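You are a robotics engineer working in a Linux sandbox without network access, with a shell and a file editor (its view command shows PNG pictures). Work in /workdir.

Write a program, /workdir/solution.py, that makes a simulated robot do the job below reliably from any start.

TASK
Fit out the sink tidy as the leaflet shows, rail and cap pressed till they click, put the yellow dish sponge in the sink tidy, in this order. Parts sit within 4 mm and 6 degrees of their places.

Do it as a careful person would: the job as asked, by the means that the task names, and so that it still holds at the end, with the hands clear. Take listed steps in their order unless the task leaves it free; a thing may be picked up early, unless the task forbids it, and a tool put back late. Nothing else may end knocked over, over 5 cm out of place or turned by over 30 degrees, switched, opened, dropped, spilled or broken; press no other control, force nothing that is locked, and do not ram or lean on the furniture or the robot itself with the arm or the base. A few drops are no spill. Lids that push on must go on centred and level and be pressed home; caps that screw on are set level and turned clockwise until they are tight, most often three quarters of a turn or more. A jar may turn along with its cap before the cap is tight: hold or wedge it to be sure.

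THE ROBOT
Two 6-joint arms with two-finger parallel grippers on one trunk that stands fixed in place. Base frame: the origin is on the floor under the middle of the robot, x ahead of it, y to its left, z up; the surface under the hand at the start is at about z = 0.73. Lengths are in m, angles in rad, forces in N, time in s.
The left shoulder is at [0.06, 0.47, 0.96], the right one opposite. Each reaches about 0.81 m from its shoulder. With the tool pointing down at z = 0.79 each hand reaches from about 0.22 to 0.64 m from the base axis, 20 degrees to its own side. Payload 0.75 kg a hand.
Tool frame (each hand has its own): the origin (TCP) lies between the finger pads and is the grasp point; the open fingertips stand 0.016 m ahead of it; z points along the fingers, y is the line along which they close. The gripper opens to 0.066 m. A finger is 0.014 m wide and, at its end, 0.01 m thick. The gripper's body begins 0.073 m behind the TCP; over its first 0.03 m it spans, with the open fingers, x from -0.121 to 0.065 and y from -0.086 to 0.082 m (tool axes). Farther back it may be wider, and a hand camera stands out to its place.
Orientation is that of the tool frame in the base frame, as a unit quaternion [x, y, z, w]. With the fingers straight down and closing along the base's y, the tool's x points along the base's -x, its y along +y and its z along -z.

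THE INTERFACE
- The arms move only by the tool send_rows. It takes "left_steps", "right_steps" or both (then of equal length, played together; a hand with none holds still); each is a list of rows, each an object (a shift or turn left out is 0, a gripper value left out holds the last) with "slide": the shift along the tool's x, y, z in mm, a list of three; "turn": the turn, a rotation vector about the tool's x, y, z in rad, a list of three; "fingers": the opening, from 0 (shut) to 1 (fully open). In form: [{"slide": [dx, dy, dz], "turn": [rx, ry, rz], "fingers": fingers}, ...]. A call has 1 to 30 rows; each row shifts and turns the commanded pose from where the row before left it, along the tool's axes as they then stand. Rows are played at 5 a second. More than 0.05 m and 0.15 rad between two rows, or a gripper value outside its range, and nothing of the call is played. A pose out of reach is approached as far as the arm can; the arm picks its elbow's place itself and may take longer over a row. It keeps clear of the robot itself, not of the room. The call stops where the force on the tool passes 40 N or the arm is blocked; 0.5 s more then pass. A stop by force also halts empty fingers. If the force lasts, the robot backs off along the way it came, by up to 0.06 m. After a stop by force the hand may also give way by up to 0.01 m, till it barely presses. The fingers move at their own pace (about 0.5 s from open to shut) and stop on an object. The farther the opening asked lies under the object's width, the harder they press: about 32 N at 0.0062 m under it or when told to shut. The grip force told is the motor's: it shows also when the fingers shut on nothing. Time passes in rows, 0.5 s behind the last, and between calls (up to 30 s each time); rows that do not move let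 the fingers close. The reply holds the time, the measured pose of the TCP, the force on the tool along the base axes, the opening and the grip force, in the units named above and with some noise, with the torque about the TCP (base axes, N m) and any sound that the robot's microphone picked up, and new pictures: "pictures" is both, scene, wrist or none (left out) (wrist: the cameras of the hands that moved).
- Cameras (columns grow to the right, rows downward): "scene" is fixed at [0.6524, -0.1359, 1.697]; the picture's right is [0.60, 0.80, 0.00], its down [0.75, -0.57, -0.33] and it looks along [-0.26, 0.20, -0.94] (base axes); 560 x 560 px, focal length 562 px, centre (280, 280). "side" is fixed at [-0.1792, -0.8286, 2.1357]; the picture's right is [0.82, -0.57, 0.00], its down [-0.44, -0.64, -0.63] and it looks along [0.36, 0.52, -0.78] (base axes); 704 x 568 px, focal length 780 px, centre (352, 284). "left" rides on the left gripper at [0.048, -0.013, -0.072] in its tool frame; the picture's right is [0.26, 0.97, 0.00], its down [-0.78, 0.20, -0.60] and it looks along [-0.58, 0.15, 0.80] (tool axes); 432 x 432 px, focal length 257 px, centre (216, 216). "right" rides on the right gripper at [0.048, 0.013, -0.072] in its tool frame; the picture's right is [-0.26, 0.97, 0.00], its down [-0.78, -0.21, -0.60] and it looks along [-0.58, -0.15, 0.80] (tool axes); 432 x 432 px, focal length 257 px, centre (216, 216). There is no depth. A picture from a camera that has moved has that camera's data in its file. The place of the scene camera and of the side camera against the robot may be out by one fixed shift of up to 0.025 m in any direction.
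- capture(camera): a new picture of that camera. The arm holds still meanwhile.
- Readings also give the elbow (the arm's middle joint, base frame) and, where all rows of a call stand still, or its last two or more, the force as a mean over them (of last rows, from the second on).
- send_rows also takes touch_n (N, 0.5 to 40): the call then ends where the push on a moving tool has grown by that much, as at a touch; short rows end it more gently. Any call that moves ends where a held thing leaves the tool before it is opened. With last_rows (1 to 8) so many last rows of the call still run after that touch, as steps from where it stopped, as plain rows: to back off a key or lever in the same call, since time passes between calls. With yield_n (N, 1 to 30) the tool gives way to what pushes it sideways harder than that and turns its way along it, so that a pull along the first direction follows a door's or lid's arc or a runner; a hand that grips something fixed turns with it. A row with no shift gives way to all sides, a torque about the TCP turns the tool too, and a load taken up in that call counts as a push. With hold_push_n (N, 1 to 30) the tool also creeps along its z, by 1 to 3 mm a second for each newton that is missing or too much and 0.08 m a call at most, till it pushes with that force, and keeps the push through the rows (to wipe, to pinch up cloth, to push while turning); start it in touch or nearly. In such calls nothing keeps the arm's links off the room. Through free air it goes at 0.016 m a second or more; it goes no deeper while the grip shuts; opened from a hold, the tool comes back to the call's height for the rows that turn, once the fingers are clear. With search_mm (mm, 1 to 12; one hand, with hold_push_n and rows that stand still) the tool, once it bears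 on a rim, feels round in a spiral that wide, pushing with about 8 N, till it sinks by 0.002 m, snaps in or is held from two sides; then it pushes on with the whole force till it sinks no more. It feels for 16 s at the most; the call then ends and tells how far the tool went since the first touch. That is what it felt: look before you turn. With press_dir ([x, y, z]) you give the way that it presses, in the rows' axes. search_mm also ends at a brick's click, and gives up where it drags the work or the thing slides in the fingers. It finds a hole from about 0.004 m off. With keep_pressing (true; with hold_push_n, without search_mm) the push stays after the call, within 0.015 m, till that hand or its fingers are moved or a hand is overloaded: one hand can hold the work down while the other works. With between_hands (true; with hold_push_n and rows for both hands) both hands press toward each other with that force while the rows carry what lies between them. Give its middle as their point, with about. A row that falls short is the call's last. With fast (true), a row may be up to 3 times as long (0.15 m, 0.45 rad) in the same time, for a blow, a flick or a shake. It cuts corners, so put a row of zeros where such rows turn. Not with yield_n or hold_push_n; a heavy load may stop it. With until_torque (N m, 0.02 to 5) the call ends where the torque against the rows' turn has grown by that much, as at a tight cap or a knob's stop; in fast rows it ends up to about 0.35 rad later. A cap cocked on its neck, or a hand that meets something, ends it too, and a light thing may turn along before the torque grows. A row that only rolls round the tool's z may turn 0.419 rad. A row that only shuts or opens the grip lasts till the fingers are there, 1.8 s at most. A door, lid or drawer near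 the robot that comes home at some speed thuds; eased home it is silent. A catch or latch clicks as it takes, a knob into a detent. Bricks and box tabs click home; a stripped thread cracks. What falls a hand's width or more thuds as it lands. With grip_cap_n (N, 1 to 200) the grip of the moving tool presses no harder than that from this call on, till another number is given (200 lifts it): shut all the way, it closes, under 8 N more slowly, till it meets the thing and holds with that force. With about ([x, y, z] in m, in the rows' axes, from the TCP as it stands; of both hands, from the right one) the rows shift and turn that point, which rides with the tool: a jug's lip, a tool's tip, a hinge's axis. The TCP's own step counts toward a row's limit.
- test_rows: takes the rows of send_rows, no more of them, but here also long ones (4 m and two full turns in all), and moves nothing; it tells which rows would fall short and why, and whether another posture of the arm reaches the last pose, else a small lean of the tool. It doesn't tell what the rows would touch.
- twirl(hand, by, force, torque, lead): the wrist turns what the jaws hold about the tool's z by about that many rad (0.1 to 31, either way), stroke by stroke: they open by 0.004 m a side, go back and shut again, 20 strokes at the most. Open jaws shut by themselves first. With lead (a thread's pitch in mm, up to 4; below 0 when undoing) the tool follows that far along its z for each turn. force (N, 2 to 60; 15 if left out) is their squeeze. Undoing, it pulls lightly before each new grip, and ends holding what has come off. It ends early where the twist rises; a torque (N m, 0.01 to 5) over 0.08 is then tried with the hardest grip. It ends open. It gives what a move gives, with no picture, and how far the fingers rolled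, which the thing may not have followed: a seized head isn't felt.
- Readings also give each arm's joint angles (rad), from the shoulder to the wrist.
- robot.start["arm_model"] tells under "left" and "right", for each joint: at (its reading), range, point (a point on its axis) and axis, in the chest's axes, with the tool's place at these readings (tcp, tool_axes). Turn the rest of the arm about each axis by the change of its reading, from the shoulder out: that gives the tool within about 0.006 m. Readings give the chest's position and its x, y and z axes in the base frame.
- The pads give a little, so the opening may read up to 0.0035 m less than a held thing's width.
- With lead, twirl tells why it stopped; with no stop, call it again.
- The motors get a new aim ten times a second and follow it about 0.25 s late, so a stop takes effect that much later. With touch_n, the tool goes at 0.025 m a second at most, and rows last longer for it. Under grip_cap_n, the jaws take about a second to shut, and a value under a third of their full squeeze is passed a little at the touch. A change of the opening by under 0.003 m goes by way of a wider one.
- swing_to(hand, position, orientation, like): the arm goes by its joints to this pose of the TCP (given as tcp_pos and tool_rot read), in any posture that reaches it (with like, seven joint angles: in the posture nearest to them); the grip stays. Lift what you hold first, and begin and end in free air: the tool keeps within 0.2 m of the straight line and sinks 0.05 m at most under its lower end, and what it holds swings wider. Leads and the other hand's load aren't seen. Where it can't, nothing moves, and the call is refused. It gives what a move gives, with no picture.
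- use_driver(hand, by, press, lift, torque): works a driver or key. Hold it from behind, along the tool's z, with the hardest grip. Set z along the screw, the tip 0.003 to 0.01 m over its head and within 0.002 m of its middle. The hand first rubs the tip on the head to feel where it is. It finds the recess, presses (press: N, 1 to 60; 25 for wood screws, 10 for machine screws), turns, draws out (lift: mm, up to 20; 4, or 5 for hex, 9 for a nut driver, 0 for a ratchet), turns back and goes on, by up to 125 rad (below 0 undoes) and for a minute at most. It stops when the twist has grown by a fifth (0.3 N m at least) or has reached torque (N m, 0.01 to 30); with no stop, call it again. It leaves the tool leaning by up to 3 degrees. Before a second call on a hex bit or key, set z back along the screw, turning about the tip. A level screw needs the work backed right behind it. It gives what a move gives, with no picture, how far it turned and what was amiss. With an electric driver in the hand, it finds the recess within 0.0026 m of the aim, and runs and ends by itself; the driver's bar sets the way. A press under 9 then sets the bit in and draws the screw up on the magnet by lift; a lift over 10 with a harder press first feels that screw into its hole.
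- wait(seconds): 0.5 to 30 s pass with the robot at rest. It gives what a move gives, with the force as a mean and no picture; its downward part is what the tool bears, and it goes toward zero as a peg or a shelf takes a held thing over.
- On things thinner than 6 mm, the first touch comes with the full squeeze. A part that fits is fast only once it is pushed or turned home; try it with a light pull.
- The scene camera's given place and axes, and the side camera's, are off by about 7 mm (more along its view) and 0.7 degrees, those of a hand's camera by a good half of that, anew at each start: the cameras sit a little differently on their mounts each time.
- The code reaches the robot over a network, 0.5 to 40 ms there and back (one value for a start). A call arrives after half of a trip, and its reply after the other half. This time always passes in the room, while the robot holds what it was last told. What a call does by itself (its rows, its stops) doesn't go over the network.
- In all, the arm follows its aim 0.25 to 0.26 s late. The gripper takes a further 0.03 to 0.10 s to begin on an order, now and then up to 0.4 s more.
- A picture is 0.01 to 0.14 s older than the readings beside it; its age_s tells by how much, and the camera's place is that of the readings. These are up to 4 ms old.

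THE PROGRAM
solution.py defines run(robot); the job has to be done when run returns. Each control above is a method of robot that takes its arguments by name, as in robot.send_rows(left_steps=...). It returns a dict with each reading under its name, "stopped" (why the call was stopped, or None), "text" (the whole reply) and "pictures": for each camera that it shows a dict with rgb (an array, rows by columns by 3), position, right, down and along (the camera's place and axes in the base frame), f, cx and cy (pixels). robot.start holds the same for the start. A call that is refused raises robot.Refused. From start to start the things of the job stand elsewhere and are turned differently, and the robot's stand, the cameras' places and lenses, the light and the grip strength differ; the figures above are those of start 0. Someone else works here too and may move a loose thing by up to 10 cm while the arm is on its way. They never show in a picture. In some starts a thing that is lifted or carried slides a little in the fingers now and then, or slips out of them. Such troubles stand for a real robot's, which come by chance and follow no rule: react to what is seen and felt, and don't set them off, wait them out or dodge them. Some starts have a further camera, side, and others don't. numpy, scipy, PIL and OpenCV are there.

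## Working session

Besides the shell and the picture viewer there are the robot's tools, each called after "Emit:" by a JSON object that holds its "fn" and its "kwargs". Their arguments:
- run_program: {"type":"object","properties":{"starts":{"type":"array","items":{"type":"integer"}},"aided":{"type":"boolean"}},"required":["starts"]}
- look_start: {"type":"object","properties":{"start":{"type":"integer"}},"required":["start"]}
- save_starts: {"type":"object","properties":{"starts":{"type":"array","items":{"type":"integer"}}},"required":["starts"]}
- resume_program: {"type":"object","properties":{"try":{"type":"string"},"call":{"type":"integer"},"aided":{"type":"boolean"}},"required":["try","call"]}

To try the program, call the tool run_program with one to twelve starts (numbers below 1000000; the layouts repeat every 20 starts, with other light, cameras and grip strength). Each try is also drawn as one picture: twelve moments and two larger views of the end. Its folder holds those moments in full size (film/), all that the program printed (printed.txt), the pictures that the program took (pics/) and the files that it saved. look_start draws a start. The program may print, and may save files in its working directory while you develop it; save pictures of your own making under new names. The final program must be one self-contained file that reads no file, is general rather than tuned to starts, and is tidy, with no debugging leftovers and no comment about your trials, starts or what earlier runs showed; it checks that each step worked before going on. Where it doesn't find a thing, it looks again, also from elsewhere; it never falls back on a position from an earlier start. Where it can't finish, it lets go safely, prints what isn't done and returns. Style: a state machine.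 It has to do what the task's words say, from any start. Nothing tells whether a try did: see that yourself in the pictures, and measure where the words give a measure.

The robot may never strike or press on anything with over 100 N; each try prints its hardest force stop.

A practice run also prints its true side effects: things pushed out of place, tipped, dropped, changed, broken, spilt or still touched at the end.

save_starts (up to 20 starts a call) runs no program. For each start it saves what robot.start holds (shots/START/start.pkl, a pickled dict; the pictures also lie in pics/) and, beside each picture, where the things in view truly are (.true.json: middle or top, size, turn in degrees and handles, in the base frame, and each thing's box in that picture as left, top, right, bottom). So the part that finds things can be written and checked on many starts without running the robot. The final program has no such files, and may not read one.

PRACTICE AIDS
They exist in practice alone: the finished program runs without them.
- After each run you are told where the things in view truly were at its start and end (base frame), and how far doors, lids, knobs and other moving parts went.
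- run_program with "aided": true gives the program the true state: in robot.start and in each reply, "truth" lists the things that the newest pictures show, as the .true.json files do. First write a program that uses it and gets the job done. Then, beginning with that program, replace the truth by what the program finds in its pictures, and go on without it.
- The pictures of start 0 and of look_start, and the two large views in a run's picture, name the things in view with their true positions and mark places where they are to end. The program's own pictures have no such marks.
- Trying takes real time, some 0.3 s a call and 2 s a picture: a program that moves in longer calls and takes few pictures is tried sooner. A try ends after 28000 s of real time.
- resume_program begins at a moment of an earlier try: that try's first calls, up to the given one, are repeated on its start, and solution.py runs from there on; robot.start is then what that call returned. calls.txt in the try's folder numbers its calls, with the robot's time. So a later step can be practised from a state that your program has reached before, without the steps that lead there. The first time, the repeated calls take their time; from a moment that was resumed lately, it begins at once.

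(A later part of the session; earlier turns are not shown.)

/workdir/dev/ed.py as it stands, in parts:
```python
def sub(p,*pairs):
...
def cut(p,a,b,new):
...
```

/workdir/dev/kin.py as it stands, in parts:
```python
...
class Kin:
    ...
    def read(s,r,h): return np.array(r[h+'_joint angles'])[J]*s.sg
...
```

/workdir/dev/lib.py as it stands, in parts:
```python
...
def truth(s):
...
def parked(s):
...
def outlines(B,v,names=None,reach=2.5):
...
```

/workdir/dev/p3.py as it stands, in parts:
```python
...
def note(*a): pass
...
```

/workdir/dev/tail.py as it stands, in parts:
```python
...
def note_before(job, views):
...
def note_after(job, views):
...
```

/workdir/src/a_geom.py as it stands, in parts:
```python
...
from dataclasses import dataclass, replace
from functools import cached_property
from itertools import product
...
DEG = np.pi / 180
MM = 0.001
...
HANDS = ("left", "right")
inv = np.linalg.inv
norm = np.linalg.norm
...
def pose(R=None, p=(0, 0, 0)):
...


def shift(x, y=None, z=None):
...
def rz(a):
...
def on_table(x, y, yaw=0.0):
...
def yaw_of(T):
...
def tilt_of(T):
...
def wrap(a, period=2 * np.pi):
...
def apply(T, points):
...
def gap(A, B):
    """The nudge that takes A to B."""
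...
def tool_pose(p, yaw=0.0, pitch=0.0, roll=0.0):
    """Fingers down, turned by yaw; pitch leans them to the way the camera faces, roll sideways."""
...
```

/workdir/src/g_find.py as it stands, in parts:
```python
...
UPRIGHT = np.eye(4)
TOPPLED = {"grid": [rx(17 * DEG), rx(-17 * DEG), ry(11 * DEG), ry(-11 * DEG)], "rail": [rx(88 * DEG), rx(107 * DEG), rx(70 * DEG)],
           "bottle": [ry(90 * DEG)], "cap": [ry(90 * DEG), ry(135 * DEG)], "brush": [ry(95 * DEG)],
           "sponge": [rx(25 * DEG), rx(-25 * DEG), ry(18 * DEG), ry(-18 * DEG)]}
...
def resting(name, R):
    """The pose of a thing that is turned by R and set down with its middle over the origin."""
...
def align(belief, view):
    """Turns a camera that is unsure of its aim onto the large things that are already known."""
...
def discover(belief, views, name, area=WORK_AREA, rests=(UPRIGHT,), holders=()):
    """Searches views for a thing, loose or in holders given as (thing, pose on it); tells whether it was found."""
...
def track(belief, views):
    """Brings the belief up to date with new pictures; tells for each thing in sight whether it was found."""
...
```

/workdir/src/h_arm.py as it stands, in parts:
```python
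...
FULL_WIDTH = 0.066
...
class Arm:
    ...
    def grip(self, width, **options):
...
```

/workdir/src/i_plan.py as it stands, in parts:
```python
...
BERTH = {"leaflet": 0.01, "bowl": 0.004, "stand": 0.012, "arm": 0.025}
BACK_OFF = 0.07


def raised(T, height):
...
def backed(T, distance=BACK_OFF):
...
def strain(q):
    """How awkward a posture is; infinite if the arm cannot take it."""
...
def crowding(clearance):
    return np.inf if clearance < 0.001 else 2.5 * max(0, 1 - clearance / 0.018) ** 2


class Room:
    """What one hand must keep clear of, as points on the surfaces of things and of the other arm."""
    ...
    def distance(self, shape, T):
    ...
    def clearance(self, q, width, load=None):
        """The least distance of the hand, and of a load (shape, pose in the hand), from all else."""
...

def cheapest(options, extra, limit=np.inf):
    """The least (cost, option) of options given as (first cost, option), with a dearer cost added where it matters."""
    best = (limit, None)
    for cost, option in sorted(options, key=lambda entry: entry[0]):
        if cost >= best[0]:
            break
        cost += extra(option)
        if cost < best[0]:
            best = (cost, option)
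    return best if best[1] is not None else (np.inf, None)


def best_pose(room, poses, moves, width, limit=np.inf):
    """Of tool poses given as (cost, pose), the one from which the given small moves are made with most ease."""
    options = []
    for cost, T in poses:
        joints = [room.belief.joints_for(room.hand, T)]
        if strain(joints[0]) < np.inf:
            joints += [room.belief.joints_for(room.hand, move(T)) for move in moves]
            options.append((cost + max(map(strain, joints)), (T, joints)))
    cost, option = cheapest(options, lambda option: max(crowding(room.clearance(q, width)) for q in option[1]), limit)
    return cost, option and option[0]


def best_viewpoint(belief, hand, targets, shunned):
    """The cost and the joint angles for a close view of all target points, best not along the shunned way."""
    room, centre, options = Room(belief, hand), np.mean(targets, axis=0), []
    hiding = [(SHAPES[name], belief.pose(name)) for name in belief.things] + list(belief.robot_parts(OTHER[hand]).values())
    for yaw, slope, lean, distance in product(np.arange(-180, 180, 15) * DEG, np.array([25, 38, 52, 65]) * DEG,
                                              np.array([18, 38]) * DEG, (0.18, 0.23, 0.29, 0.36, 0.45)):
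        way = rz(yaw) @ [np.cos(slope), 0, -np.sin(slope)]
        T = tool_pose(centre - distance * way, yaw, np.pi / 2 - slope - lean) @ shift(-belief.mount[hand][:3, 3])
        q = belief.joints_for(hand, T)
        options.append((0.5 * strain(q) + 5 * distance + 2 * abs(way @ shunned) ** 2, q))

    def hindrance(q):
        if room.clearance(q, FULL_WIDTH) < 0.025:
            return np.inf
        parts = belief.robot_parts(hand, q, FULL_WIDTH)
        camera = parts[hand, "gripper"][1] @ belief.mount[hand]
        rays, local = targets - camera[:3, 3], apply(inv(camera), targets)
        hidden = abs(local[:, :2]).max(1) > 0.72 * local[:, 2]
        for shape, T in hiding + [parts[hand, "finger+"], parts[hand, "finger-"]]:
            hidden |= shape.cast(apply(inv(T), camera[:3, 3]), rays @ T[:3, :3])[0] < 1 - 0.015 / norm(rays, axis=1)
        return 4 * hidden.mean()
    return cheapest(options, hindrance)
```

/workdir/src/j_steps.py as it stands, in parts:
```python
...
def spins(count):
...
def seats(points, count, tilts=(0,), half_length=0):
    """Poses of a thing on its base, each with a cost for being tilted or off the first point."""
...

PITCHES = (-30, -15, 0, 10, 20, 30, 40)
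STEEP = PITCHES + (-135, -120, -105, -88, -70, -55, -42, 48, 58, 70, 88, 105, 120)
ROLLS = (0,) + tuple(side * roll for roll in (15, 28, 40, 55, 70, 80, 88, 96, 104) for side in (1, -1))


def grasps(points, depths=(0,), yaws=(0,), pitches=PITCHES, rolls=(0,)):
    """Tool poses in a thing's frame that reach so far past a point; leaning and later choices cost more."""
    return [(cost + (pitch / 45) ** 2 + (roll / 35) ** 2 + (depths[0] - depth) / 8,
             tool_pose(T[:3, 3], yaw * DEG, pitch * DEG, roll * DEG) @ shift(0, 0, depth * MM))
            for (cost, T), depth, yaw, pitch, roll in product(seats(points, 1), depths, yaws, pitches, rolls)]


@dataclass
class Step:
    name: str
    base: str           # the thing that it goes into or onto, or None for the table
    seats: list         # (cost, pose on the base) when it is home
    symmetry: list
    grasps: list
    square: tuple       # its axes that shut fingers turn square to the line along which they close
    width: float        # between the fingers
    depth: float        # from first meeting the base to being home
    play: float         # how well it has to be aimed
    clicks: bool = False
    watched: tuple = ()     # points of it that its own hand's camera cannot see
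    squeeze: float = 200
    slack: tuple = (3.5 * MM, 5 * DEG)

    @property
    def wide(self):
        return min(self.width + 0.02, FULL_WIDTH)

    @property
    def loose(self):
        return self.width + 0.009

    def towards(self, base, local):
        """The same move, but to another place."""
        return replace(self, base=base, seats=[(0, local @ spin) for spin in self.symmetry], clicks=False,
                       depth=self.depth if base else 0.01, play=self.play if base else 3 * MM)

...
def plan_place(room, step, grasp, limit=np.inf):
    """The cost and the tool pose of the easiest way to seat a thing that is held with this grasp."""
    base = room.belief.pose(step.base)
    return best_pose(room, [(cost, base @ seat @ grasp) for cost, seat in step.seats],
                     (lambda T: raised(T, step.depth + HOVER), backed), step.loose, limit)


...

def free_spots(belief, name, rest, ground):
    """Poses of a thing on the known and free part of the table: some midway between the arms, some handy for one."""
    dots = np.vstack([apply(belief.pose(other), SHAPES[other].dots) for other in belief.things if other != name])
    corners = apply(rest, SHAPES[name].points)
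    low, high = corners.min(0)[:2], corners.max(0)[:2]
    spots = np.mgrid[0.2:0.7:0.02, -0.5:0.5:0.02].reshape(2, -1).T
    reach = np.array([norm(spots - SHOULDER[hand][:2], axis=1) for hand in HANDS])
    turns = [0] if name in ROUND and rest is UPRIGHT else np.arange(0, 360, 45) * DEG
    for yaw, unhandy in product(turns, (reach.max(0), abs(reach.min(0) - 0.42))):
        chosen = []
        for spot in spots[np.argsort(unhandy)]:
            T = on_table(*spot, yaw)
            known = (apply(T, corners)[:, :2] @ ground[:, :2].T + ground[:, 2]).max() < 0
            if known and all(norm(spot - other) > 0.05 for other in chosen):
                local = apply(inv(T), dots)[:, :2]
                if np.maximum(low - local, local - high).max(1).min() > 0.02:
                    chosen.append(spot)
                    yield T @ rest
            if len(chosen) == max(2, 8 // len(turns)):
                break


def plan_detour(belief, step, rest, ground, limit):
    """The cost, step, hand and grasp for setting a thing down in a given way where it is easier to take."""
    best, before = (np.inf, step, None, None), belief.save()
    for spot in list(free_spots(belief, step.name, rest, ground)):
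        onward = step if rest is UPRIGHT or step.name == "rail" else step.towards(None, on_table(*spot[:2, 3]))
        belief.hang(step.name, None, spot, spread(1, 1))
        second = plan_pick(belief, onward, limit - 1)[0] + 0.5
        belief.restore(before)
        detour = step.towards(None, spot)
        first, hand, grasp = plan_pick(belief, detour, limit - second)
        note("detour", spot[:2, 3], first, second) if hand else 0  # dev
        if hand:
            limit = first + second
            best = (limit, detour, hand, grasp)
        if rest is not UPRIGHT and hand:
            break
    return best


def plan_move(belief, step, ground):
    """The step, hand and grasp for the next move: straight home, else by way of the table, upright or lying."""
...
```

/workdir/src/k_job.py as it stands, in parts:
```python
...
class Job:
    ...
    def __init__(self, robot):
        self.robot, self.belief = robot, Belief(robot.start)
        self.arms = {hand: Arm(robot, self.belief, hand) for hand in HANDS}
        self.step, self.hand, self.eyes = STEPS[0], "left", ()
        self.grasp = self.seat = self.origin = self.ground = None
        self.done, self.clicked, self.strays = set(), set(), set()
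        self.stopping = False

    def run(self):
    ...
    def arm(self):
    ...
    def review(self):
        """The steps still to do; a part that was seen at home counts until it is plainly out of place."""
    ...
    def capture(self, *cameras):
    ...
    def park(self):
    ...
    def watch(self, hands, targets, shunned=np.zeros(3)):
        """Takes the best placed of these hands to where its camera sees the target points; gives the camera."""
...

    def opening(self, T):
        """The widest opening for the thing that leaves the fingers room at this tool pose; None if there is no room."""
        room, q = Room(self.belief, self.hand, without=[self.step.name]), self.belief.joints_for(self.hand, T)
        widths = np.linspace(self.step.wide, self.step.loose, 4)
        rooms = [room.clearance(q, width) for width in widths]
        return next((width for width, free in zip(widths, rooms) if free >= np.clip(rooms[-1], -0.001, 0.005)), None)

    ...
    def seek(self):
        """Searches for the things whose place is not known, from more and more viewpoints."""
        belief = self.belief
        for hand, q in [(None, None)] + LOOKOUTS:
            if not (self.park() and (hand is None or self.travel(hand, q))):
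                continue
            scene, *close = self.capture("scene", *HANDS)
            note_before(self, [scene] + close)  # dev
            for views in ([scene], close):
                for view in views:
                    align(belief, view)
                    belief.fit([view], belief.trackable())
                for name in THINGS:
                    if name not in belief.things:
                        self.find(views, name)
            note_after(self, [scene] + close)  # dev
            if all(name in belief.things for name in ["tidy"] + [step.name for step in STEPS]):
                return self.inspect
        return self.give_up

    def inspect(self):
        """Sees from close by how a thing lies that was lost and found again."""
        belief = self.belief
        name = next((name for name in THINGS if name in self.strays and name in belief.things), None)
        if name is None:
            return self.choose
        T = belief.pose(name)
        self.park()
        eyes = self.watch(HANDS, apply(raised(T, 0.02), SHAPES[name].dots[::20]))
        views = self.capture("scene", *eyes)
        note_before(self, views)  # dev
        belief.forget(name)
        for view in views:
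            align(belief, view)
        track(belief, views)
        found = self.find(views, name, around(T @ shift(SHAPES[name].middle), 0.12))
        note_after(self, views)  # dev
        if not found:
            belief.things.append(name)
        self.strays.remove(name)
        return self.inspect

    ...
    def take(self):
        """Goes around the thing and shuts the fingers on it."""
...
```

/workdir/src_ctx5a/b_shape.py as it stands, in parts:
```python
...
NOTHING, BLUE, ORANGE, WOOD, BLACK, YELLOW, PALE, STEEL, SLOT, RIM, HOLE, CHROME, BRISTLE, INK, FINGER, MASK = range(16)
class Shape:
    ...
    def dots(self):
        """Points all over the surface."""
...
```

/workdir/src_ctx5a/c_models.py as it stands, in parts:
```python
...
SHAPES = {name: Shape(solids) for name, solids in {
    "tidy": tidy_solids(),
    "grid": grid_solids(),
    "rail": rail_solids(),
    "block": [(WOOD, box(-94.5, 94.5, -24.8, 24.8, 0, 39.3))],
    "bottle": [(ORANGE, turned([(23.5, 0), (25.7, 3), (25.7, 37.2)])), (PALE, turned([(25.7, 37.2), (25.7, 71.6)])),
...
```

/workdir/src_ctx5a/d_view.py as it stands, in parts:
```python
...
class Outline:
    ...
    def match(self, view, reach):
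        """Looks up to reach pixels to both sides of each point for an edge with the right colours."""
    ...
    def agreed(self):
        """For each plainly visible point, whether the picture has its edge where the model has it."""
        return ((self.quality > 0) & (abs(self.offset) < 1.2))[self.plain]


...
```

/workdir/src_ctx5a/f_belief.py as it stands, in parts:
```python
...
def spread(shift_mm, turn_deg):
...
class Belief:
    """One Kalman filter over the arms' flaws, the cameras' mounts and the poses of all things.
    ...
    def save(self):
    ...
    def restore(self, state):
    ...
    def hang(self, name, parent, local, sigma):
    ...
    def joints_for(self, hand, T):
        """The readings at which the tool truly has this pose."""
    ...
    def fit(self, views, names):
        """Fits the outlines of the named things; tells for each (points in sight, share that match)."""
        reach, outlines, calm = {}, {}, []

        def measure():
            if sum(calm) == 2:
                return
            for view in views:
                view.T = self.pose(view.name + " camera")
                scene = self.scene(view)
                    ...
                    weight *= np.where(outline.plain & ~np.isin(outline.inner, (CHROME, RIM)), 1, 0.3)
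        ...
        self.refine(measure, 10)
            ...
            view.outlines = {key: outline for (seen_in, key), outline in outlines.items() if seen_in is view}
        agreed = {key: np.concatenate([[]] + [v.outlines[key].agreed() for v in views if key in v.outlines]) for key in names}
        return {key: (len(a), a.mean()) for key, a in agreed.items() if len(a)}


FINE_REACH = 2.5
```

```bash
cd /workdir && rm -rf src_ctx6a && cp -r src src_ctx6a && cat dev/ed.py && cat > /tmp/e1.py <<'E'
exec(open('/workdir/dev/ed.py').read())
import re
p='/workdir/src/j_steps.py';s=open(p).read()
a=s.index('PITCHES = (');
head=s[:a]
new='''PITCHES = (-30, -15, 0, 10, 20, 30, 40)
LEANING = PITCHES + (-42, 48, 58)
STEEP = LEANING + (-135, -120, -105, -88, -70, -55, 70, 88, 105, 120)
ROLLS = (0,) + tuple(side * roll for roll in (15, 28, 40, 55, 70, 80, 88, 96, 104) for side in (1, -1))


@dataclass(eq=False)
class Grasp:
    cost: float
    T: np.ndarray       # the tool's pose in the thing's frame
    width: float        # between the fingers

    @property
    def wide(self):
        return min(self.width + 0.02, FULL_WIDTH)

    @property
    def loose(self):
        return self.width + 0.009


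def grasps(width, points, depths=(0,), yaws=(0,), pitches=PITCHES, rolls=(0,), cost=0):
    """Grasps that reach so far past a point; leaning and later choices cost more."""
    return [Grasp(cost + aside + (pitch / 45) ** 2 + (roll / 35) ** 2 + (depths[0] - depth) / 8,
                  tool_pose(T[:3, 3], yaw * DEG, pitch * DEG, roll * DEG) @ shift(0, 0, depth * MM), width * MM)
            for (aside, T), depth, yaw, pitch, roll in product(seats(points, 1), depths, yaws, pitches, rolls)]


@dataclass(eq=False)
class Step:
    name: str
    base: str           # the thing that it goes into or onto, or None for the table
    seats: list         # (cost, pose on the base) when it is home
    symmetry: list
    grasps: list
    square: tuple       # its axes that shut fingers turn square to the line along which they close
    depth: float        # from first meeting the base to being home
    play: float         # how well it has to be aimed
    clicks: bool = False
    watched: tuple = ()     # points of it that its own hand's camera cannot see
    squeeze: float = 200
    slack: tuple = (3.5 * MM, 5 * DEG)

    def towards(self, base, local):
        """The same move, but to another place."""
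        return replace(self, base=base, seats=[(0, local @ spin) for spin in self.symmetry], clicks=False,
                       depth=self.depth if base else 0.01, play=self.play if base else 3 * MM)

    def is_home(self, belief, lenience=1):
        if self.name not in belief.things or self.base not in belief.things or belief.parent[self.name] in HANDS:
            return False
        local = inv(belief.pose(self.base)) @ belief.pose(self.name)
        turn = wrap(yaw_of(local), np.pi) if self.name in ("grid", "rail") else 0
        errors = norm(local[:3, 3] - self.seats[0][1][:3, 3]), np.hypot(tilt_of(local), turn)
        return all(error < lenience * limit for error, limit in zip(errors, self.slack))


STEPS = [
    Step("grid", "tidy", seats([(-31.1, 0, 5)], 2), spins(2),
         grasps(11.6, [(87, 0, 53), (87, 12, 53), (87, -12, 53)], yaws=(90, -90), pitches=LEANING + (-55, 70)),
         square=(1, 2), depth=0.031, play=1.2 * MM, slack=(4 * MM, 5 * DEG)),
    Step("rail", "tidy", seats([(-31.1, 73.6, 7.5)], 2), spins(2),
         grasps(14.4, [(0, 0, 114.6), (-30, 0, 114.6)], (3.6, -10), pitches=PITCHES + (48,), rolls=ROLLS),
         square=(0,), depth=0.0295, play=1.0 * MM, clicks=True, watched=((-75, 0, 3), (75, 0, 3))),
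    Step("bottle", "tidy", seats([(94.7, 31.4, 5)], 24), spins(24),
         grasps(51.4, [(0, 0, 68)], (0, -10), pitches=STEEP) + grasps(51.4, [(0, 0, 40), (0, 0, 15)], (-5,), pitches=STEEP, cost=3),
         square=(2,), depth=0.031, play=1.2 * MM),
    Step("cap", "bottle", seats([(0, 0, 97.5)], 24), spins(24), grasps(27.2, [(0, 0, 11)], (-8.5, -12), pitches=STEEP),
         square=(2,), depth=0.0095, play=1.0 * MM, clicks=True),
    Step("brush", "tidy", seats([(94.9, -31.2, 5)], 24), spins(24),
         grasps(37.4, [(0, 0, 64)], (-6, -11), pitches=STEEP) + grasps(46, [(0, 0, 30), (0, 0, 14)], (-6,), pitches=STEEP, cost=3),
         square=(2,), depth=0.031, play=1.0 * MM, slack=(3 * MM, 5 * DEG)),
    Step("sponge", "tidy", seats([(-31, 0, 12), (-45, 0, 12), (-15, 0, 12), (-45, 0, 22), (-15, 0, 22)], 24, (0, -25, 25), 43),
         spins(2), grasps(54, [(0, 0, 29), (-15, 0, 29), (15, 0, 29)], pitches=LEANING),
         square=(0, 2), depth=0.024, play=4 * MM, squeeze=8, slack=(35 * MM, 25 * DEG)),
]
IN_BLOCK = ("block", shift(0, 0, 0.008))
HOVER = 0.015
NEAR = 0.035
LIFT = 0.05
EASY, HARD = 3.0, 9.0


def plan_place(room, step, grasp):
    """The cost and the pose of the seat that a hand with this grasp gets into and out of with most ease."""
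    base, options = room.belief.pose(step.base), []
    for cost, seat in step.seats:
        T = base @ seat @ grasp.T
        joints = [room.belief.joints_for(room.hand, T)]
        if strain(joints[0]) < np.inf:
            joints += [room.belief.joints_for(room.hand, near) for near in (raised(T, LIFT), backed(T))]
            options.append((cost + max(map(strain, joints)), (seat, joints)))

    def tightness(option):
        first = crowding(room.clearance(option[1][0], grasp.loose))
        return max(first, *(crowding(room.clearance(q, grasp.loose)) for q in option[1][1:])) if first < np.inf else first
    cost, option = cheapest(options, tightness)
    return cost, option and option[0]


def known_ground(belief):
    """The half-planes around all things' feet, within which there is sure to be table."""
    feet = [apply(belief.pose(name), SHAPES[name].points[SHAPES[name].points[:, 2] < 0.005]) for name in belief.things]
    return ConvexHull(np.vstack(feet)[:, :2]).equations


'''
fs=s[s.index('def free_spots'):s.index('def plan_detour')]
tail='''class Planner:
    """Finds the easiest way home for a thing: straight, or by way of the table, upright or lying."""

    def __init__(self, belief, step, ground):
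        self.belief, self.step, self.ground = belief, step, ground
        self.here = step.towards(None, belief.pose(step.name))
        self.grasps = sorted(step.grasps, key=lambda grasp: grasp.cost)
        rooms = {hand: Room(belief, hand, without=[step.name]) for hand in HANDS}
        self.ease = lru_cache(None)(lambda hand, place, grasp: plan_place(rooms[hand], place, grasp))

    def move(self, places, limit):
        """The cost, hand and grasp of the easiest move between two places."""
        best = (np.inf, None, None)
        for grasp, hand in product(self.grasps, HANDS):
            cost = grasp.cost
            for place in places:
                cost += self.ease(hand, place, grasp)[0] if cost < limit else np.inf
            if cost < limit:
                best, limit = (cost, hand, grasp), cost
        return best

    def detours(self, rest):
        """Pairs of a free spot on the table and a place to go on to from there, with what the rest of the way costs."""
        step = self.step
        for T in free_spots(self.belief, step.name, rest, self.ground):
            spot = step.towards(None, T)
            yield spot, step, 0.5
            if rest is not UPRIGHT and step.name != "rail":
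                yield spot, step.towards(None, on_table(*T[:2, 3])), 3

    def plan(self):
        """The step, hand and grasp of the next move; no hand if there is none."""
        name, target = self.step.name, self.step
        least, hand, grasp = self.move((self.here, target), np.inf)
        note("direct", name, least, hand)  # dev
        ways = [(EASY, UPRIGHT)] * (name != "rail")
        ways += [(HARD, resting(name, TOPPLED[name][0]))] * int(tilt_of(self.belief.pose(name)) > 1)
        for good_enough, rest in ways:
            for spot, onward, extra in self.detours(rest) if least > good_enough else ():
                first = self.move((self.here, spot), least - extra)
                cost = first[0] + extra + self.move((onward, spot), least - extra - first[0])[0]
                if cost < least:
                    least, target, (hand, grasp) = cost, spot, first[1:]
                    note("detour", spot.seats[0][1][:2, 3], first[0], cost)  # dev
        if hand:
            held = self.ease(hand, self.here, grasp)[1]
            grasp = replace(grasp, T=inv(self.belief.pose(name)) @ held @ grasp.T)
        return target, hand, grasp
'''
open(p,'w').write(head+new+fs+tail)
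p='/workdir/src/i_plan.py';s=open(p).read()
s=s[:s.index('def best_pose')]+s[s.index('def best_viewpoint'):]
s=s.replace('''    return np.inf if clearance < 0.001 else 2.5 * max(0, 1 - clearance / 0.018) ** 2''','''    """How bad it is to have so little room; brushing past a thing is the last resort."""
    return np.inf if clearance < -BRUSH_BY else 2.5 * max(0, 1 - clearance / 0.018) ** 2 + max(0, 2 - 2 * clearance / MM)''')
s=s.replace('BACK_OFF = 0.07\n','BACK_OFF = 0.07\nBRUSH_BY = 0.005\n')
s=s.replace('''def cheapest(options, extra, limit=np.inf):''','''def cheapest(options, extra):''').replace('''    best = (limit, None)
''','''    best = (np.inf, None)
''').replace('''    return best if best[1] is not None else (np.inf, None)
''','''    return best
''')
open(p,'w').write(s)
p='/workdir/src/a_geom.py';s=open(p).read();s=s.replace('import cached_property','import cached_property, lru_cache');open(p,'w').write(s)
E
python3 /tmp/e1.py && grep -n "step\.\(wide\|loose\|width\)\|self\.grasp\b\|plan_place\|plan_move" src/k_job.py
```

```text
def sub(p,*pairs):
    s=open(p).read()
    for a,b in pairs:
        assert a in s,(p,a)
        s=s.replace(a,b)
    open(p,'w').write(s)
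def cut(p,a,b,new):
    s=open(p).read();i=s.index(a);j=s.index(b,i) if b else len(s);open(p,'w').write(s[:i]+new+s[j:])
24:        self.grasp = self.seat = self.origin = self.ground = None
53:        return 0.55 * self.step.width < self.arm.width < self.step.width + 0.004
119:        widths = np.linspace(self.step.wide, self.step.loose, 4)
124:        return self.belief.pose(self.step.name) @ self.grasp
208:        step, hand, self.grasp = plan_move(belief, self.review()[0], self.ground)
219:        if not (self.arm.grip(self.step.wide) and self.travel(self.hand, self.belief.joints_for(self.hand, backed(goal)))):
240:        if width is None or not (width == step.wide or arm.grip(width)):
245:        note("before shut", gap(np.eye(4), local @ self.grasp) / spread(1, 1), "open", width / MM)  # dev
246:        if norm((local @ self.grasp)[:3, 3]) > 5 * MM:
255:        belief.hang(step.name, self.hand, squared(step, local, self.grasp[:3, 3]), spread((1, 0.3, 1), (1, 1.5, 0.7)))
278:        _, goal = plan_place(Room(belief, self.hand), step, inv(self.in_hand))
356:        arm.grip(self.opening(arm.pose) or step.loose, grip_cap_n=200)
400:            arm.grip(self.step.wide, grip_cap_n=200)
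```

```bash
cd /workdir && cat > /tmp/e2.py <<'E'
exec(open('/workdir/dev/ed.py').read())
p='/workdir/src/k_job.py'
sub(p,
('0.55 * self.step.width < self.arm.width < self.step.width + 0.004','0.55 * self.grasp.width < self.arm.width < self.grasp.width + 0.004'),
('np.linspace(self.step.wide, self.step.loose, 4)','np.linspace(self.grasp.wide, self.grasp.loose, 4)'),
('np.clip(rooms[-1], -0.001, 0.005)','np.clip(rooms[-1], -BRUSH_BY - 0.002, 0.005)'),
('self.belief.pose(self.step.name) @ self.grasp\n','self.belief.pose(self.step.name) @ self.grasp.T\n'),
('plan_move(belief, self.review()[0], self.ground)','Planner(belief, self.review()[0], self.ground).plan()'),
('self.arm.grip(self.step.wide) and','self.arm.grip(self.grasp.wide) and'),
('width == step.wide or','width == self.grasp.wide or'),
('gap(np.eye(4), local @ self.grasp)','gap(np.eye(4), local @ self.grasp.T)'),
('norm((local @ self.grasp)[:3, 3])','norm((local @ self.grasp.T)[:3, 3])'),
('self.grasp[:3, 3])','self.grasp.T[:3, 3])'),
('''        _, goal = plan_place(Room(belief, self.hand), step, inv(self.in_hand))
        if goal is None:
            return self.give_up
        self.seat = inv(belief.pose(step.base)) @ goal @ self.in_hand
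''','''        _, self.seat = plan_place(Room(belief, self.hand), step, replace(self.grasp, T=inv(self.in_hand)))
        if self.seat is None:
            return self.give_up
'''),
('or step.loose, grip','or self.grasp.loose, grip'),
('arm.grip(self.step.wide, grip_cap_n=200)','arm.grip(self.grasp.wide, grip_cap_n=200)'),
('''    def opening(self, T):''','''    def study(self, hands, name):
        """Takes pictures of where a thing is, from close by and from the scene camera."""
        self.park()
        T = raised(self.belief.pose(name), 0.02)
        return self.capture("scene", *self.watch(hands, apply(T, SHAPES[name].dots[::20])))

    def opening(self, T):'''),
('''                return self.inspect
        return self.give_up

''','''                return self.calibrate
        return self.give_up

    def calibrate(self):
        """Lets each hand's camera see the larger parts from close by, which shows how its arm is out."""
        while self.exercises:
            hand, name = self.exercises.pop()
            views = self.study([hand], name)
            note_before(self, views)  # dev
            for view in views:
                align(self.belief, view)
            track(self.belief, views)
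            note_after(self, views)  # dev
        return self.inspect

'''),
('''        T = belief.pose(name)
        self.park()
        eyes = self.watch(HANDS, apply(raised(T, 0.02), SHAPES[name].dots[::20]))
        views = self.capture("scene", *eyes)
''','''        T, views = belief.pose(name), self.study(HANDS, name)
'''),
('''        self.stopping = False
''','''        self.exercises, self.stopping = list(product(HANDS, ("grid", "tidy"))), False
'''))
p='/workdir/src/f_belief.py'
cut(p,'        agreed = {key: np.conc','FINE_REACH = 2.5','''        agreed = {key: [view.outlines[key].agreed() for view in views if key in view.outlines] for key in names}
        return {key: (sum(map(len, marks)), sum(len(m) * m.sum() for m in marks) / sum(len(m) ** 2 for m in marks))
                for key, marks in agreed.items() if sum(map(len, marks))}


''')
sub(p,('"""Fits the outlines of the named things; tells for each (points in sight, share that match)."""','"""Fits the named things\' outlines; tells for each the points in sight and, by the closest views, the share that match."""'))
p='/workdir/src/d_view.py'
sub(p,('''        """For each plainly visible point, whether the picture has its edge where the model has it."""
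        return ((self.quality > 0) & (abs(self.offset) < 1.2))[self.plain]''','''        """For each plainly visible point, whether the picture has its edge there; of the slots, all alike, few count."""
        counted = self.plain & ((self.inner != SLOT) | (np.arange(len(self.inner)) % 11 == 0))
        return ((self.quality > 0) & (abs(self.offset) < 1.2))[counted]'''))
E
python3 /tmp/e2.py && cat > dev/p1.py <<'E'
# p1.py layouts : plans for the plain layouts;  MOVE=name N=k : with that thing moved at random;  REST=i : toppled
exec(open("/workdir/dev/lib.py").read())
def note(*a): pass
from multiprocessing import Pool
E=os.environ
def setup(s):
    st,rep,pics=parked(s);B=Belief(st);B.take(rep);tr=truth(s)
    discover(B,[B.view('scene',pics['scene'])],'leaflet')
    if 'bowl' not in tr: tr['bowl']=on_table(*(tr['sponge'][:2,3]+[0,.042]))
    for n,T in tr.items():
        if n!='leaflet': B.hang(n,None,T,spread(.5,.3))
    return B,tr
def chain(B,step,ground):
    o='';worst=0
    for j in range(4):
        P=Planner(B,step,ground);mv,h,G=P.plan()
        if h is None: return o+'NONE(%.2f,%.2f)'%tuple(apply(B.pose(step.name),SHAPES[step.name].middle)[:2]),99
        room=Room(B,h,without=[step.name]);c,seat=plan_place(room,mv,G);q=B.joints_for(h,B.pose(step.name)@G.T)
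        c1=room.clearance(q,G.loose)*1e3;c2=room.clearance(B.joints_for(h,B.pose(mv.base)@seat@G.T),G.loose)*1e3
        o+='%s%.0f[%.0f,%.0f]%s'%(h[0],np.arccos(-G.T[2,2])/DEG,c1,c2,'' if mv is step else '>' if tilt_of(mv.seats[0][1])<1 else '~')
        worst=max(worst,5-min(c1,c2))
        if mv is step: return o,worst+j
        B.hang(step.name,None,mv.seats[0][1],spread(1,1))
    return o+'LOOP',99
def one(s):
    B,tr=setup(s);t=time.time();out=[];ground=known_ground(B);rng=np.random.default_rng(s+int(E.get('SEED',0)));name=E.get('MOVE')
    for step in STEPS:
        if not name:
            o,w=chain(B,step,ground)
            if w>0: out.append(step.name[:3]+' '+o)
        elif name==step.name:
            base=B.save();ri=int(E.get('REST',-1));rest=UPRIGHT if ri<0 else resting(name,TOPPLED[name][ri])
            for k in range(int(E.get('N',3))):
                B.restore(base)
                for _ in range(500):
                    if name=='rail':
                        side=rng.choice([0,np.pi]);T=tr['block']@pose(rz(side))@shift(rng.normal()*.01,-(.085 if ri==0 else .06)-rng.random()*.02,0)@pose(rz(rng.normal()*.15))@rest
                    elif ri>=0: T=on_table(*(tr[name][:2,3]+rng.normal(size=2)*.05),rng.random()*6.28)@rest
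                    else: T=shift(rz(rng.random()*6.28)@[rng.uniform(.03,.1),0,0])@tr[name]
                    if min(SHAPES[n].distance(apply(inv(B.pose(n))@T,SHAPES[name].dots)).min() for n in B.things if n!=name and not(ri>0 and n=='block'))>(.002 if ri>=0 else .008): break
                else: out.append('-');continue
                B.hang(name,None,T,spread(1,1));out.append(chain(B,step,ground)[0])
            break
        B.hang(step.name,step.base,step.seats[0][1],spread(.5,.3))
    print(s,'%.0fs'%(time.time()-t),' | '.join(out),flush=True)
if __name__=='__main__': Pool(2).map(one,list(map(int,sys.argv[1:] or range(20))),1)
E
time ./py dev/p1.py 2>&1 | tail -30
```

```text
1 6s 
0 9s 
3 4s 
2 10s 
4 9s 
5 8s 
6 6s 
8 6s 
7 11s 
9 6s 
10 5s 
12 6s 
13 13s 
11 27s 
15 11s 
14 22s bot r30[33,29]>l30[28,20] | bru r30[35,32]>l30[26,14]
16 6s 
17 14s bru r40[13,40]>r0[23,19]
18 12s 
19 37s bru r20[20,4]
real	2m27.741s
user	4m9.261s
sys	0m1.163s
```

```bash
cd /workdir && ./build dev && (for m in grid cap brush bottle; do echo "== $m"; MOVE=$m N=4 ./py dev/p1.py; done > /tmp/move.txt 2>&1 &) ; echo started
```

```text
1819 lines
started
```

Emit:
{"fn": "run_program", "kwargs": {"starts": [10,19,17,20,21,22,23,24,25,26,27,28], "aided": true}}

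```text
start 10: the program ran to its end; ended at 831 s after 485 calls; force stops 1, the hardest at 40 N; side effects: none; picture: runs/021_start10/film.png
truly, at the start (base frame, m): sink tidy middle [0.448, -0.055, 0.748], turned -91.0 degrees; drain grid middle [0.614, 0.027, 0.76], turned -97.0 degrees; soap bottle middle [0.433, -0.291, 0.783], turned 15.0 degrees; pot brush middle [0.537, -0.307, 0.769], turned -164.0 degrees; cloth rail middle [0.638, -0.26, 0.799], turned -77.0 degrees; soap cap middle [0.623, -0.11, 0.743], turned -147.0 degrees; dish sponge middle [0.544, 0.244, 0.75]; sink tidy top [0.44, -0.024, 0.741], turned -91.0 degrees; rail block middle [0.638, -0.26, 0.75], turned -77.0 degrees
truly, at the end (base frame, m): sink tidy middle [0.464, -0.037, 0.748], turned -84.0 degrees; drain grid middle [0.452, -0.008, 0.765], turned -84.0 degrees; soap bottle middle [0.5, -0.125, 0.788], turned -57.0 degrees; pot brush middle [0.435, -0.135, 0.774], turned -147.0 degrees; cloth rail middle [0.526, 0.001, 0.799], turned -84.0 degrees; soap cap middle [0.5, -0.125, 0.846], turned -121.0 degrees; dish sponge middle [0.454, -0.008, 0.757]; sink tidy top [0.453, -0.007, 0.741], turned -84.0 degrees; dish sponge middle [0.547, 0.328, 0.75]; steel bowl middle [0.546, 0.286, 0.767], turned -92.0 degrees
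The tidy is fitted out and the sponge is in it.

start 19: the program ran to its end; ended at 681 s after 372 calls; force stops 1, the hardest at 40 N; side effects: none; picture: runs/021_start19/film.png
truly, at the start (base frame, m): sink tidy middle [0.442, -0.051, 0.748], turned 104.0 degrees; drain grid middle [0.619, 0.04, 0.76], turned -90.0 degrees; soap bottle middle [0.473, -0.282, 0.783], turned 40.0 degrees; pot brush middle [0.381, -0.279, 0.769], turned 173.0 degrees; cloth rail middle [0.639, -0.209, 0.799], turned -99.0 degrees; soap cap middle [0.565, -0.261, 0.743], turned 177.0 degrees; dish sponge middle [0.519, 0.256, 0.75]; sink tidy top [0.457, -0.079, 0.741], turned 104.0 degrees; steel bowl middle [0.513, 0.298, 0.767], turned -82.0 degrees; rail block middle [0.639, -0.209, 0.75], turned -99.0 degrees; dish sponge middle [0.507, 0.34, 0.75]
truly, at the end (base frame, m): sink tidy middle [0.442, -0.053, 0.748], turned 104.0 degrees; drain grid middle [0.461, -0.084, 0.765], turned -76.0 degrees; soap bottle middle [0.394, 0.033, 0.788], turned -126.0 degrees; pot brush middle [0.458, 0.049, 0.774], turned 42.0 degrees; cloth rail middle [0.387, -0.099, 0.799], turned -76.0 degrees; soap cap middle [0.394, 0.033, 0.846], turned -140.0 degrees; dish sponge middle [0.451, -0.073, 0.757]; sink tidy top [0.458, -0.081, 0.741], turned 104.0 degrees; dish sponge middle [0.507, 0.34, 0.75]; steel bowl middle [0.513, 0.298, 0.767], turned -82.0 degrees
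The tidy is fitted out and the sponge is in it.

start 17: the program ran to its end; ended at 659 s after 380 calls; force stops 0; side effects: none; picture: runs/021_start17/film.png
truly, at the start (base frame, m): sink tidy middle [0.339, 0.004, 0.748], turned -101.0 degrees; drain grid middle [0.52, 0.064, 0.76], turned -88.0 degrees; soap bottle middle [0.352, -0.235, 0.783], turned -166.0 degrees; pot brush middle [0.673, -0.169, 0.769], turned -127.0 degrees; cloth rail middle [0.536, -0.176, 0.799], turned -79.0 degrees; soap cap middle [0.409, -0.304, 0.743], turned -16.0 degrees; dish sponge middle [0.384, 0.336, 0.75]; sink tidy top [0.337, 0.036, 0.741], turned -101.0 degrees; steel bowl middle [0.386, 0.378, 0.767], turned -92.0 degrees; dish sponge middle [0.387, 0.42, 0.75]; leaflet middle [0.701, 0.101, 0.863], turned -91.0 degrees; rail block middle [0.536, -0.176, 0.75], turned -79.0 degrees
truly, at the end (base frame, m): sink tidy middle [0.339, 0.004, 0.748], turned -101.0 degrees; drain grid middle [0.338, 0.034, 0.765], turned -100.0 degrees; soap bottle middle [0.345, -0.095, 0.788], turned -178.0 degrees; pot brush middle [0.282, -0.083, 0.774], turned -163.0 degrees; cloth rail middle [0.409, 0.022, 0.799], turned -100.0 degrees; soap cap middle [0.345, -0.095, 0.846], turned -147.0 degrees; dish sponge middle [0.338, 0.037, 0.757]; sink tidy top [0.337, 0.036, 0.741], turned -101.0 degrees; dish sponge middle [0.387, 0.42, 0.75]; steel bowl middle [0.386, 0.378, 0.767], turned -92.0 degrees
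The tidy is fitted out and the sponge is in it.

start 20: the program ran to its end; ended at 662 s after 370 calls; force stops 0; side effects: none; picture: runs/021_start20/film.png
truly, at the start (base frame, m): sink tidy middle [0.382, 0.051, 0.748], turned -88.0 degrees; drain grid middle [0.56, 0.046, 0.76], turned -83.0 degrees; soap bottle middle [0.382, -0.184, 0.783], turned -16.0 degrees; pot brush middle [0.382, -0.292, 0.769], turned -169.0 degrees; cloth rail middle [0.514, -0.19, 0.799], turned -60.0 degrees; soap cap middle [0.299, -0.135, 0.743], turned 103.0 degrees; dish sponge middle [0.455, 0.321, 0.75]; sink tidy top [0.373, 0.081, 0.741], turned -88.0 degrees; rail block middle [0.514, -0.19, 0.75], turned -60.0 degrees; steel bowl middle [0.454, 0.363, 0.767], turned -89.0 degrees; dish sponge middle [0.453, 0.405, 0.75]
truly, at the end (base frame, m): sink tidy middle [0.383, 0.051, 0.748], turned -88.0 degrees; drain grid middle [0.372, 0.082, 0.765], turned -88.0 degrees; soap bottle middle [0.408, -0.04, 0.788], turned -103.0 degrees; pot brush middle [0.346, -0.045, 0.774], turned -28.0 degrees; cloth rail middle [0.447, 0.084, 0.799], turned -88.0 degrees; soap cap middle [0.408, -0.04, 0.846], turned 14.0 degrees; dish sponge middle [0.369, 0.08, 0.757]; sink tidy top [0.373, 0.082, 0.741], turned -88.0 degrees; dish sponge middle [0.453, 0.405, 0.75]; steel bowl middle [0.454, 0.363, 0.767], turned -89.0 degrees
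The tidy is fitted out and the sponge is in it.

start 21: the program ran to its end; ended at 569 s after 333 calls; force stops 0; side effects: none; picture: runs/021_start21/film.png
truly, at the start (base frame, m): sink tidy middle [0.383, -0.138, 0.748], turned -86.0 degrees; drain grid middle [0.585, -0.045, 0.76], turned 85.0 degrees; soap bottle middle [0.319, -0.343, 0.783], turned 93.0 degrees; pot brush middle [0.514, -0.234, 0.769], turned -104.0 degrees; cloth rail middle [0.603, -0.346, 0.799], turned -93.0 degrees; soap cap middle [0.515, -0.441, 0.743], turned 4.0 degrees; dish sponge middle [0.436, 0.163, 0.75]; sink tidy top [0.373, -0.108, 0.741], turned -86.0 degrees; steel bowl middle [0.432, 0.205, 0.767], turned -83.0 degrees; dish sponge middle [0.427, 0.246, 0.75]; rail block middle [0.603, -0.346, 0.75], turned -93.0 degrees; leaflet middle [0.779, -0.057, 0.863], turned -91.0 degrees
truly, at the end (base frame, m): sink tidy middle [0.383, -0.138, 0.748], turned -86.0 degrees; drain grid middle [0.37, -0.108, 0.765], turned 94.0 degrees; soap bottle middle [0.413, -0.23, 0.788], turned -67.0 degrees; pot brush middle [0.349, -0.233, 0.774], turned -97.0 degrees; cloth rail middle [0.446, -0.103, 0.799], turned -86.0 degrees; soap cap middle [0.413, -0.23, 0.846], turned -2.0 degrees; dish sponge middle [0.368, -0.094, 0.757]; sink tidy top [0.373, -0.108, 0.741], turned -86.0 degrees; dish sponge middle [0.427, 0.246, 0.75]; steel bowl middle [0.432, 0.205, 0.767], turned -83.0 degrees
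The tidy is fitted out and the sponge is in it.

start 22: the program ran to its end; ended at 706 s after 404 calls; force stops 0; side effects: none; picture: runs/021_start22/film.png
truly, at the start (base frame, m): sink tidy middle [0.353, 0.044, 0.748], turned -94.0 degrees; drain grid middle [0.519, 0.09, 0.76], turned -90.0 degrees; soap bottle middle [0.287, -0.173, 0.783], turned -168.0 degrees; pot brush middle [0.666, -0.216, 0.769], turned -129.0 degrees; cloth rail middle [0.513, -0.187, 0.799], turned -68.0 degrees; soap cap middle [0.313, -0.318, 0.743], turned -173.0 degrees; dish sponge middle [0.403, 0.328, 0.75]; sink tidy top [0.348, 0.076, 0.741], turned -94.0 degrees; steel bowl middle [0.393, 0.369, 0.767], turned -77.0 degrees; dish sponge middle [0.384, 0.41, 0.75]; leaflet middle [0.699, 0.116, 0.863], turned -87.0 degrees
truly, at the end (base frame, m): sink tidy middle [0.353, 0.044, 0.748], turned -94.0 degrees; drain grid middle [0.348, 0.077, 0.765], turned -94.0 degrees; soap bottle middle [0.366, -0.051, 0.788], turned 111.0 degrees; pot brush middle [0.305, -0.046, 0.774], turned -142.0 degrees; cloth rail middle [0.421, 0.07, 0.799], turned -94.0 degrees; soap cap middle [0.366, -0.051, 0.846], turned 62.0 degrees; dish sponge middle [0.348, 0.08, 0.757]; sink tidy top [0.348, 0.076, 0.741], turned -94.0 degrees; dish sponge middle [0.384, 0.41, 0.75]; steel bowl middle [0.393, 0.369, 0.767], turned -77.0 degrees
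The tidy is fitted out and the sponge is in it.

start 23: the program ran to its end; ended at 574 s after 334 calls; force stops 0; side effects: none; picture: runs/021_start23/film.png
truly, at the start (base frame, m): sink tidy middle [0.4, -0.126, 0.748], turned -88.0 degrees; drain grid middle [0.569, -0.06, 0.76], turned -90.0 degrees; soap bottle middle [0.433, -0.405, 0.783], turned -99.0 degrees; pot brush middle [0.593, -0.445, 0.769], turned 23.0 degrees; cloth rail middle [0.593, -0.273, 0.799], turned -85.0 degrees; soap cap middle [0.293, -0.305, 0.743], turned -60.0 degrees; dish sponge middle [0.411, 0.149, 0.75]; sink tidy top [0.39, -0.096, 0.741], turned -88.0 degrees; steel bowl middle [0.412, 0.191, 0.767], turned -92.0 degrees; dish sponge middle [0.413, 0.233, 0.75]; leaflet middle [0.748, 0.063, 0.863], turned -87.0 degrees; rail block middle [0.593, -0.273, 0.75], turned -85.0 degrees
truly, at the end (base frame, m): sink tidy middle [0.4, -0.126, 0.748], turned -88.0 degrees; drain grid middle [0.39, -0.096, 0.765], turned -88.0 degrees; soap bottle middle [0.427, -0.221, 0.788], turned 38.0 degrees; pot brush middle [0.365, -0.223, 0.774], turned -84.0 degrees; cloth rail middle [0.464, -0.092, 0.799], turned -87.0 degrees; soap cap middle [0.427, -0.221, 0.846], turned 65.0 degrees; dish sponge middle [0.391, -0.081, 0.757]; sink tidy top [0.39, -0.096, 0.741], turned -88.0 degrees; dish sponge middle [0.413, 0.233, 0.75]; steel bowl middle [0.412, 0.191, 0.767], turned -92.0 degrees
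The tidy is fitted out and the sponge is in it.

start 24: the program ran to its end; ended at 558 s after 325 calls; force stops 0; side effects: none; picture: runs/021_start24/film.png
truly, at the start (base frame, m): sink tidy middle [0.383, 0.049, 0.748], turned -92.0 degrees; drain grid middle [0.569, 0.072, 0.76], turned -85.0 degrees; soap bottle middle [0.372, -0.169, 0.783], turned 101.0 degrees; pot brush middle [0.425, -0.251, 0.769], turned 81.0 degrees; cloth rail middle [0.582, -0.196, 0.799], turned -94.0 degrees; soap cap middle [0.45, -0.136, 0.743], turned 138.0 degrees; dish sponge middle [0.452, 0.307, 0.75]; sink tidy top [0.377, 0.081, 0.741], turned -92.0 degrees; steel bowl middle [0.443, 0.348, 0.767], turned -78.0 degrees; dish sponge middle [0.434, 0.389, 0.75]; leaflet middle [0.761, 0.182, 0.863], turned -92.0 degrees; rail block middle [0.582, -0.196, 0.75], turned -94.0 degrees
truly, at the end (base frame, m): sink tidy middle [0.384, 0.05, 0.748], turned -92.0 degrees; drain grid middle [0.376, 0.079, 0.765], turned -93.0 degrees; soap bottle middle [0.403, -0.047, 0.788], turned -7.0 degrees; pot brush middle [0.339, -0.044, 0.774], turned -147.0 degrees; cloth rail middle [0.45, 0.078, 0.799], turned -93.0 degrees; soap cap middle [0.403, -0.047, 0.846], turned 126.0 degrees; dish sponge middle [0.374, 0.079, 0.757]; sink tidy top [0.377, 0.081, 0.741], turned -92.0 degrees; dish sponge middle [0.434, 0.389, 0.75]; steel bowl middle [0.443, 0.348, 0.767], turned -78.0 degrees
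The tidy is fitted out and the sponge is in it.

start 25: the program ran to its end; ended at 1204 s after 572 calls; force stops 0; side effects: none; picture: runs/021_start25/film.png
truly, at the start (base frame, m): sink tidy middle [0.438, 0.106, 0.748], turned -101.0 degrees; drain grid middle [0.616, 0.149, 0.76], turned -92.0 degrees; soap bottle middle [0.414, -0.144, 0.783], turned -69.0 degrees; pot brush middle [0.546, -0.158, 0.769], turned -59.0 degrees; cloth rail middle [0.648, -0.159, 0.799], turned -85.0 degrees; soap cap middle [0.496, -0.236, 0.743], turned 14.0 degrees; dish sponge middle [0.491, 0.381, 0.75]; sink tidy top [0.435, 0.138, 0.741], turned -101.0 degrees; steel bowl middle [0.493, 0.423, 0.767], turned -92.0 degrees
truly, at the end (base frame, m): sink tidy middle [0.437, 0.106, 0.748], turned -101.0 degrees; drain grid middle [0.431, 0.134, 0.765], turned -101.0 degrees; soap bottle middle [0.414, -0.144, 0.783], turned -69.0 degrees; pot brush middle [0.546, -0.158, 0.769], turned -59.0 degrees; cloth rail middle [0.6, -0.172, 0.772], turned -87.0 degrees; soap cap middle [0.496, -0.236, 0.743], turned 14.0 degrees; dish sponge middle [0.491, 0.381, 0.75]; sink tidy top [0.435, 0.138, 0.741], turned -101.0 degrees; steel bowl middle [0.493, 0.423, 0.767], turned -92.0 degrees; dish sponge middle [0.494, 0.465, 0.75]
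Not done: rail, bottle, cap, brush, sponge

start 26: the program ran to its end; ended at 562 s after 325 calls; force stops 0; side effects: none; picture: runs/021_start26/film.png
truly, at the start (base frame, m): sink tidy middle [0.415, -0.054, 0.748], turned -87.0 degrees; drain grid middle [0.588, -0.034, 0.76], turned -94.0 degrees; soap bottle middle [0.425, -0.305, 0.783], turned 136.0 degrees; pot brush middle [0.454, -0.398, 0.769], turned 148.0 degrees; cloth rail middle [0.608, -0.257, 0.799], turned -81.0 degrees; soap cap middle [0.521, -0.344, 0.743], turned -174.0 degrees; dish sponge middle [0.496, 0.205, 0.75]; sink tidy top [0.405, -0.023, 0.741], turned -87.0 degrees; steel bowl middle [0.501, 0.246, 0.767], turned -97.0 degrees; dish sponge middle [0.506, 0.288, 0.75]; rail block middle [0.608, -0.257, 0.75], turned -81.0 degrees; leaflet middle [0.768, 0.062, 0.863], turned -89.0 degrees
truly, at the end (base frame, m): sink tidy middle [0.415, -0.054, 0.748], turned -87.0 degrees; drain grid middle [0.406, -0.024, 0.765], turned -87.0 degrees; soap bottle middle [0.443, -0.149, 0.788], turned 61.0 degrees; pot brush middle [0.38, -0.15, 0.774], turned -178.0 degrees; cloth rail middle [0.479, -0.019, 0.799], turned -87.0 degrees; soap cap middle [0.443, -0.149, 0.846], turned -34.0 degrees; dish sponge middle [0.408, -0.024, 0.757]; sink tidy top [0.405, -0.023, 0.741], turned -87.0 degrees; dish sponge middle [0.506, 0.288, 0.75]; steel bowl middle [0.501, 0.246, 0.767], turned -97.0 degrees
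The tidy is fitted out and the sponge is in it.

start 27: the program ran to its end; ended at 543 s after 327 calls; force stops 0; side effects: none; picture: runs/021_start27/film.png
truly, at the start (base frame, m): sink tidy middle [0.326, 0.044, 0.748], turned -88.0 degrees; drain grid middle [0.494, 0.039, 0.76], turned -85.0 degrees; soap bottle middle [0.321, -0.273, 0.783], turned -24.0 degrees; pot brush middle [0.407, -0.176, 0.769], turned -119.0 degrees; cloth rail middle [0.523, -0.227, 0.799], turned -88.0 degrees; soap cap middle [0.405, -0.251, 0.743], turned -20.0 degrees; dish sponge middle [0.382, 0.306, 0.75]; sink tidy top [0.317, 0.074, 0.741], turned -88.0 degrees; steel bowl middle [0.388, 0.348, 0.767], turned -99.0 degrees; rail block middle [0.523, -0.227, 0.75], turned -88.0 degrees; dish sponge middle [0.395, 0.389, 0.75]
truly, at the end (base frame, m): sink tidy middle [0.326, 0.044, 0.748], turned -88.0 degrees; drain grid middle [0.317, 0.075, 0.765], turned -87.0 degrees; soap bottle middle [0.353, -0.051, 0.788], turned 26.0 degrees; pot brush middle [0.291, -0.054, 0.774], turned -95.0 degrees; cloth rail middle [0.39, 0.078, 0.799], turned -87.0 degrees; soap cap middle [0.353, -0.051, 0.846], turned -134.0 degrees; dish sponge middle [0.319, 0.076, 0.757]; sink tidy top [0.317, 0.074, 0.741], turned -88.0 degrees; dish sponge middle [0.395, 0.389, 0.75]; steel bowl middle [0.388, 0.348, 0.767], turned -99.0 degrees; rail block middle [0.522, -0.227, 0.75], turned -88.0 degrees
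The tidy is fitted out and the sponge is in it.

start 28: the program ran to its end; ended at 581 s after 335 calls; force stops 0; side effects: none; picture: runs/021_start28/film.png
truly, at the start (base frame, m): sink tidy middle [0.381, -0.093, 0.748], turned -80.0 degrees; drain grid middle [0.562, -0.057, 0.76], turned -85.0 degrees; soap bottle middle [0.353, -0.367, 0.783], turned 55.0 degrees; pot brush middle [0.316, -0.287, 0.769], turned 97.0 degrees; cloth rail middle [0.571, -0.293, 0.799], turned -54.0 degrees; soap cap middle [0.386, -0.446, 0.743], turned 162.0 degrees; dish sponge middle [0.471, 0.167, 0.75]; sink tidy top [0.367, -0.064, 0.741], turned -80.0 degrees; steel bowl middle [0.462, 0.208, 0.767], turned -79.0 degrees; rail block middle [0.571, -0.293, 0.75], turned -54.0 degrees; dish sponge middle [0.454, 0.249, 0.75]; leaflet middle [0.766, -0.051, 0.863], turned -91.0 degrees
truly, at the end (base frame, m): sink tidy middle [0.381, -0.093, 0.748], turned -80.0 degrees; drain grid middle [0.367, -0.063, 0.765], turned -79.0 degrees; soap bottle middle [0.421, -0.181, 0.788], turned 82.0 degrees; pot brush middle [0.36, -0.192, 0.774], turned 73.0 degrees; cloth rail middle [0.44, -0.051, 0.799], turned 101.0 degrees; soap cap middle [0.421, -0.181, 0.846], turned -55.0 degrees; dish sponge middle [0.367, -0.069, 0.757]; sink tidy top [0.367, -0.064, 0.741], turned -80.0 degrees; dish sponge middle [0.454, 0.249, 0.75]; steel bowl middle [0.462, 0.208, 0.767], turned -79.0 degrees; rail block middle [0.571, -0.292, 0.75], turned -54.0 degrees
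The tidy is fitted out and the sponge is in it.
```

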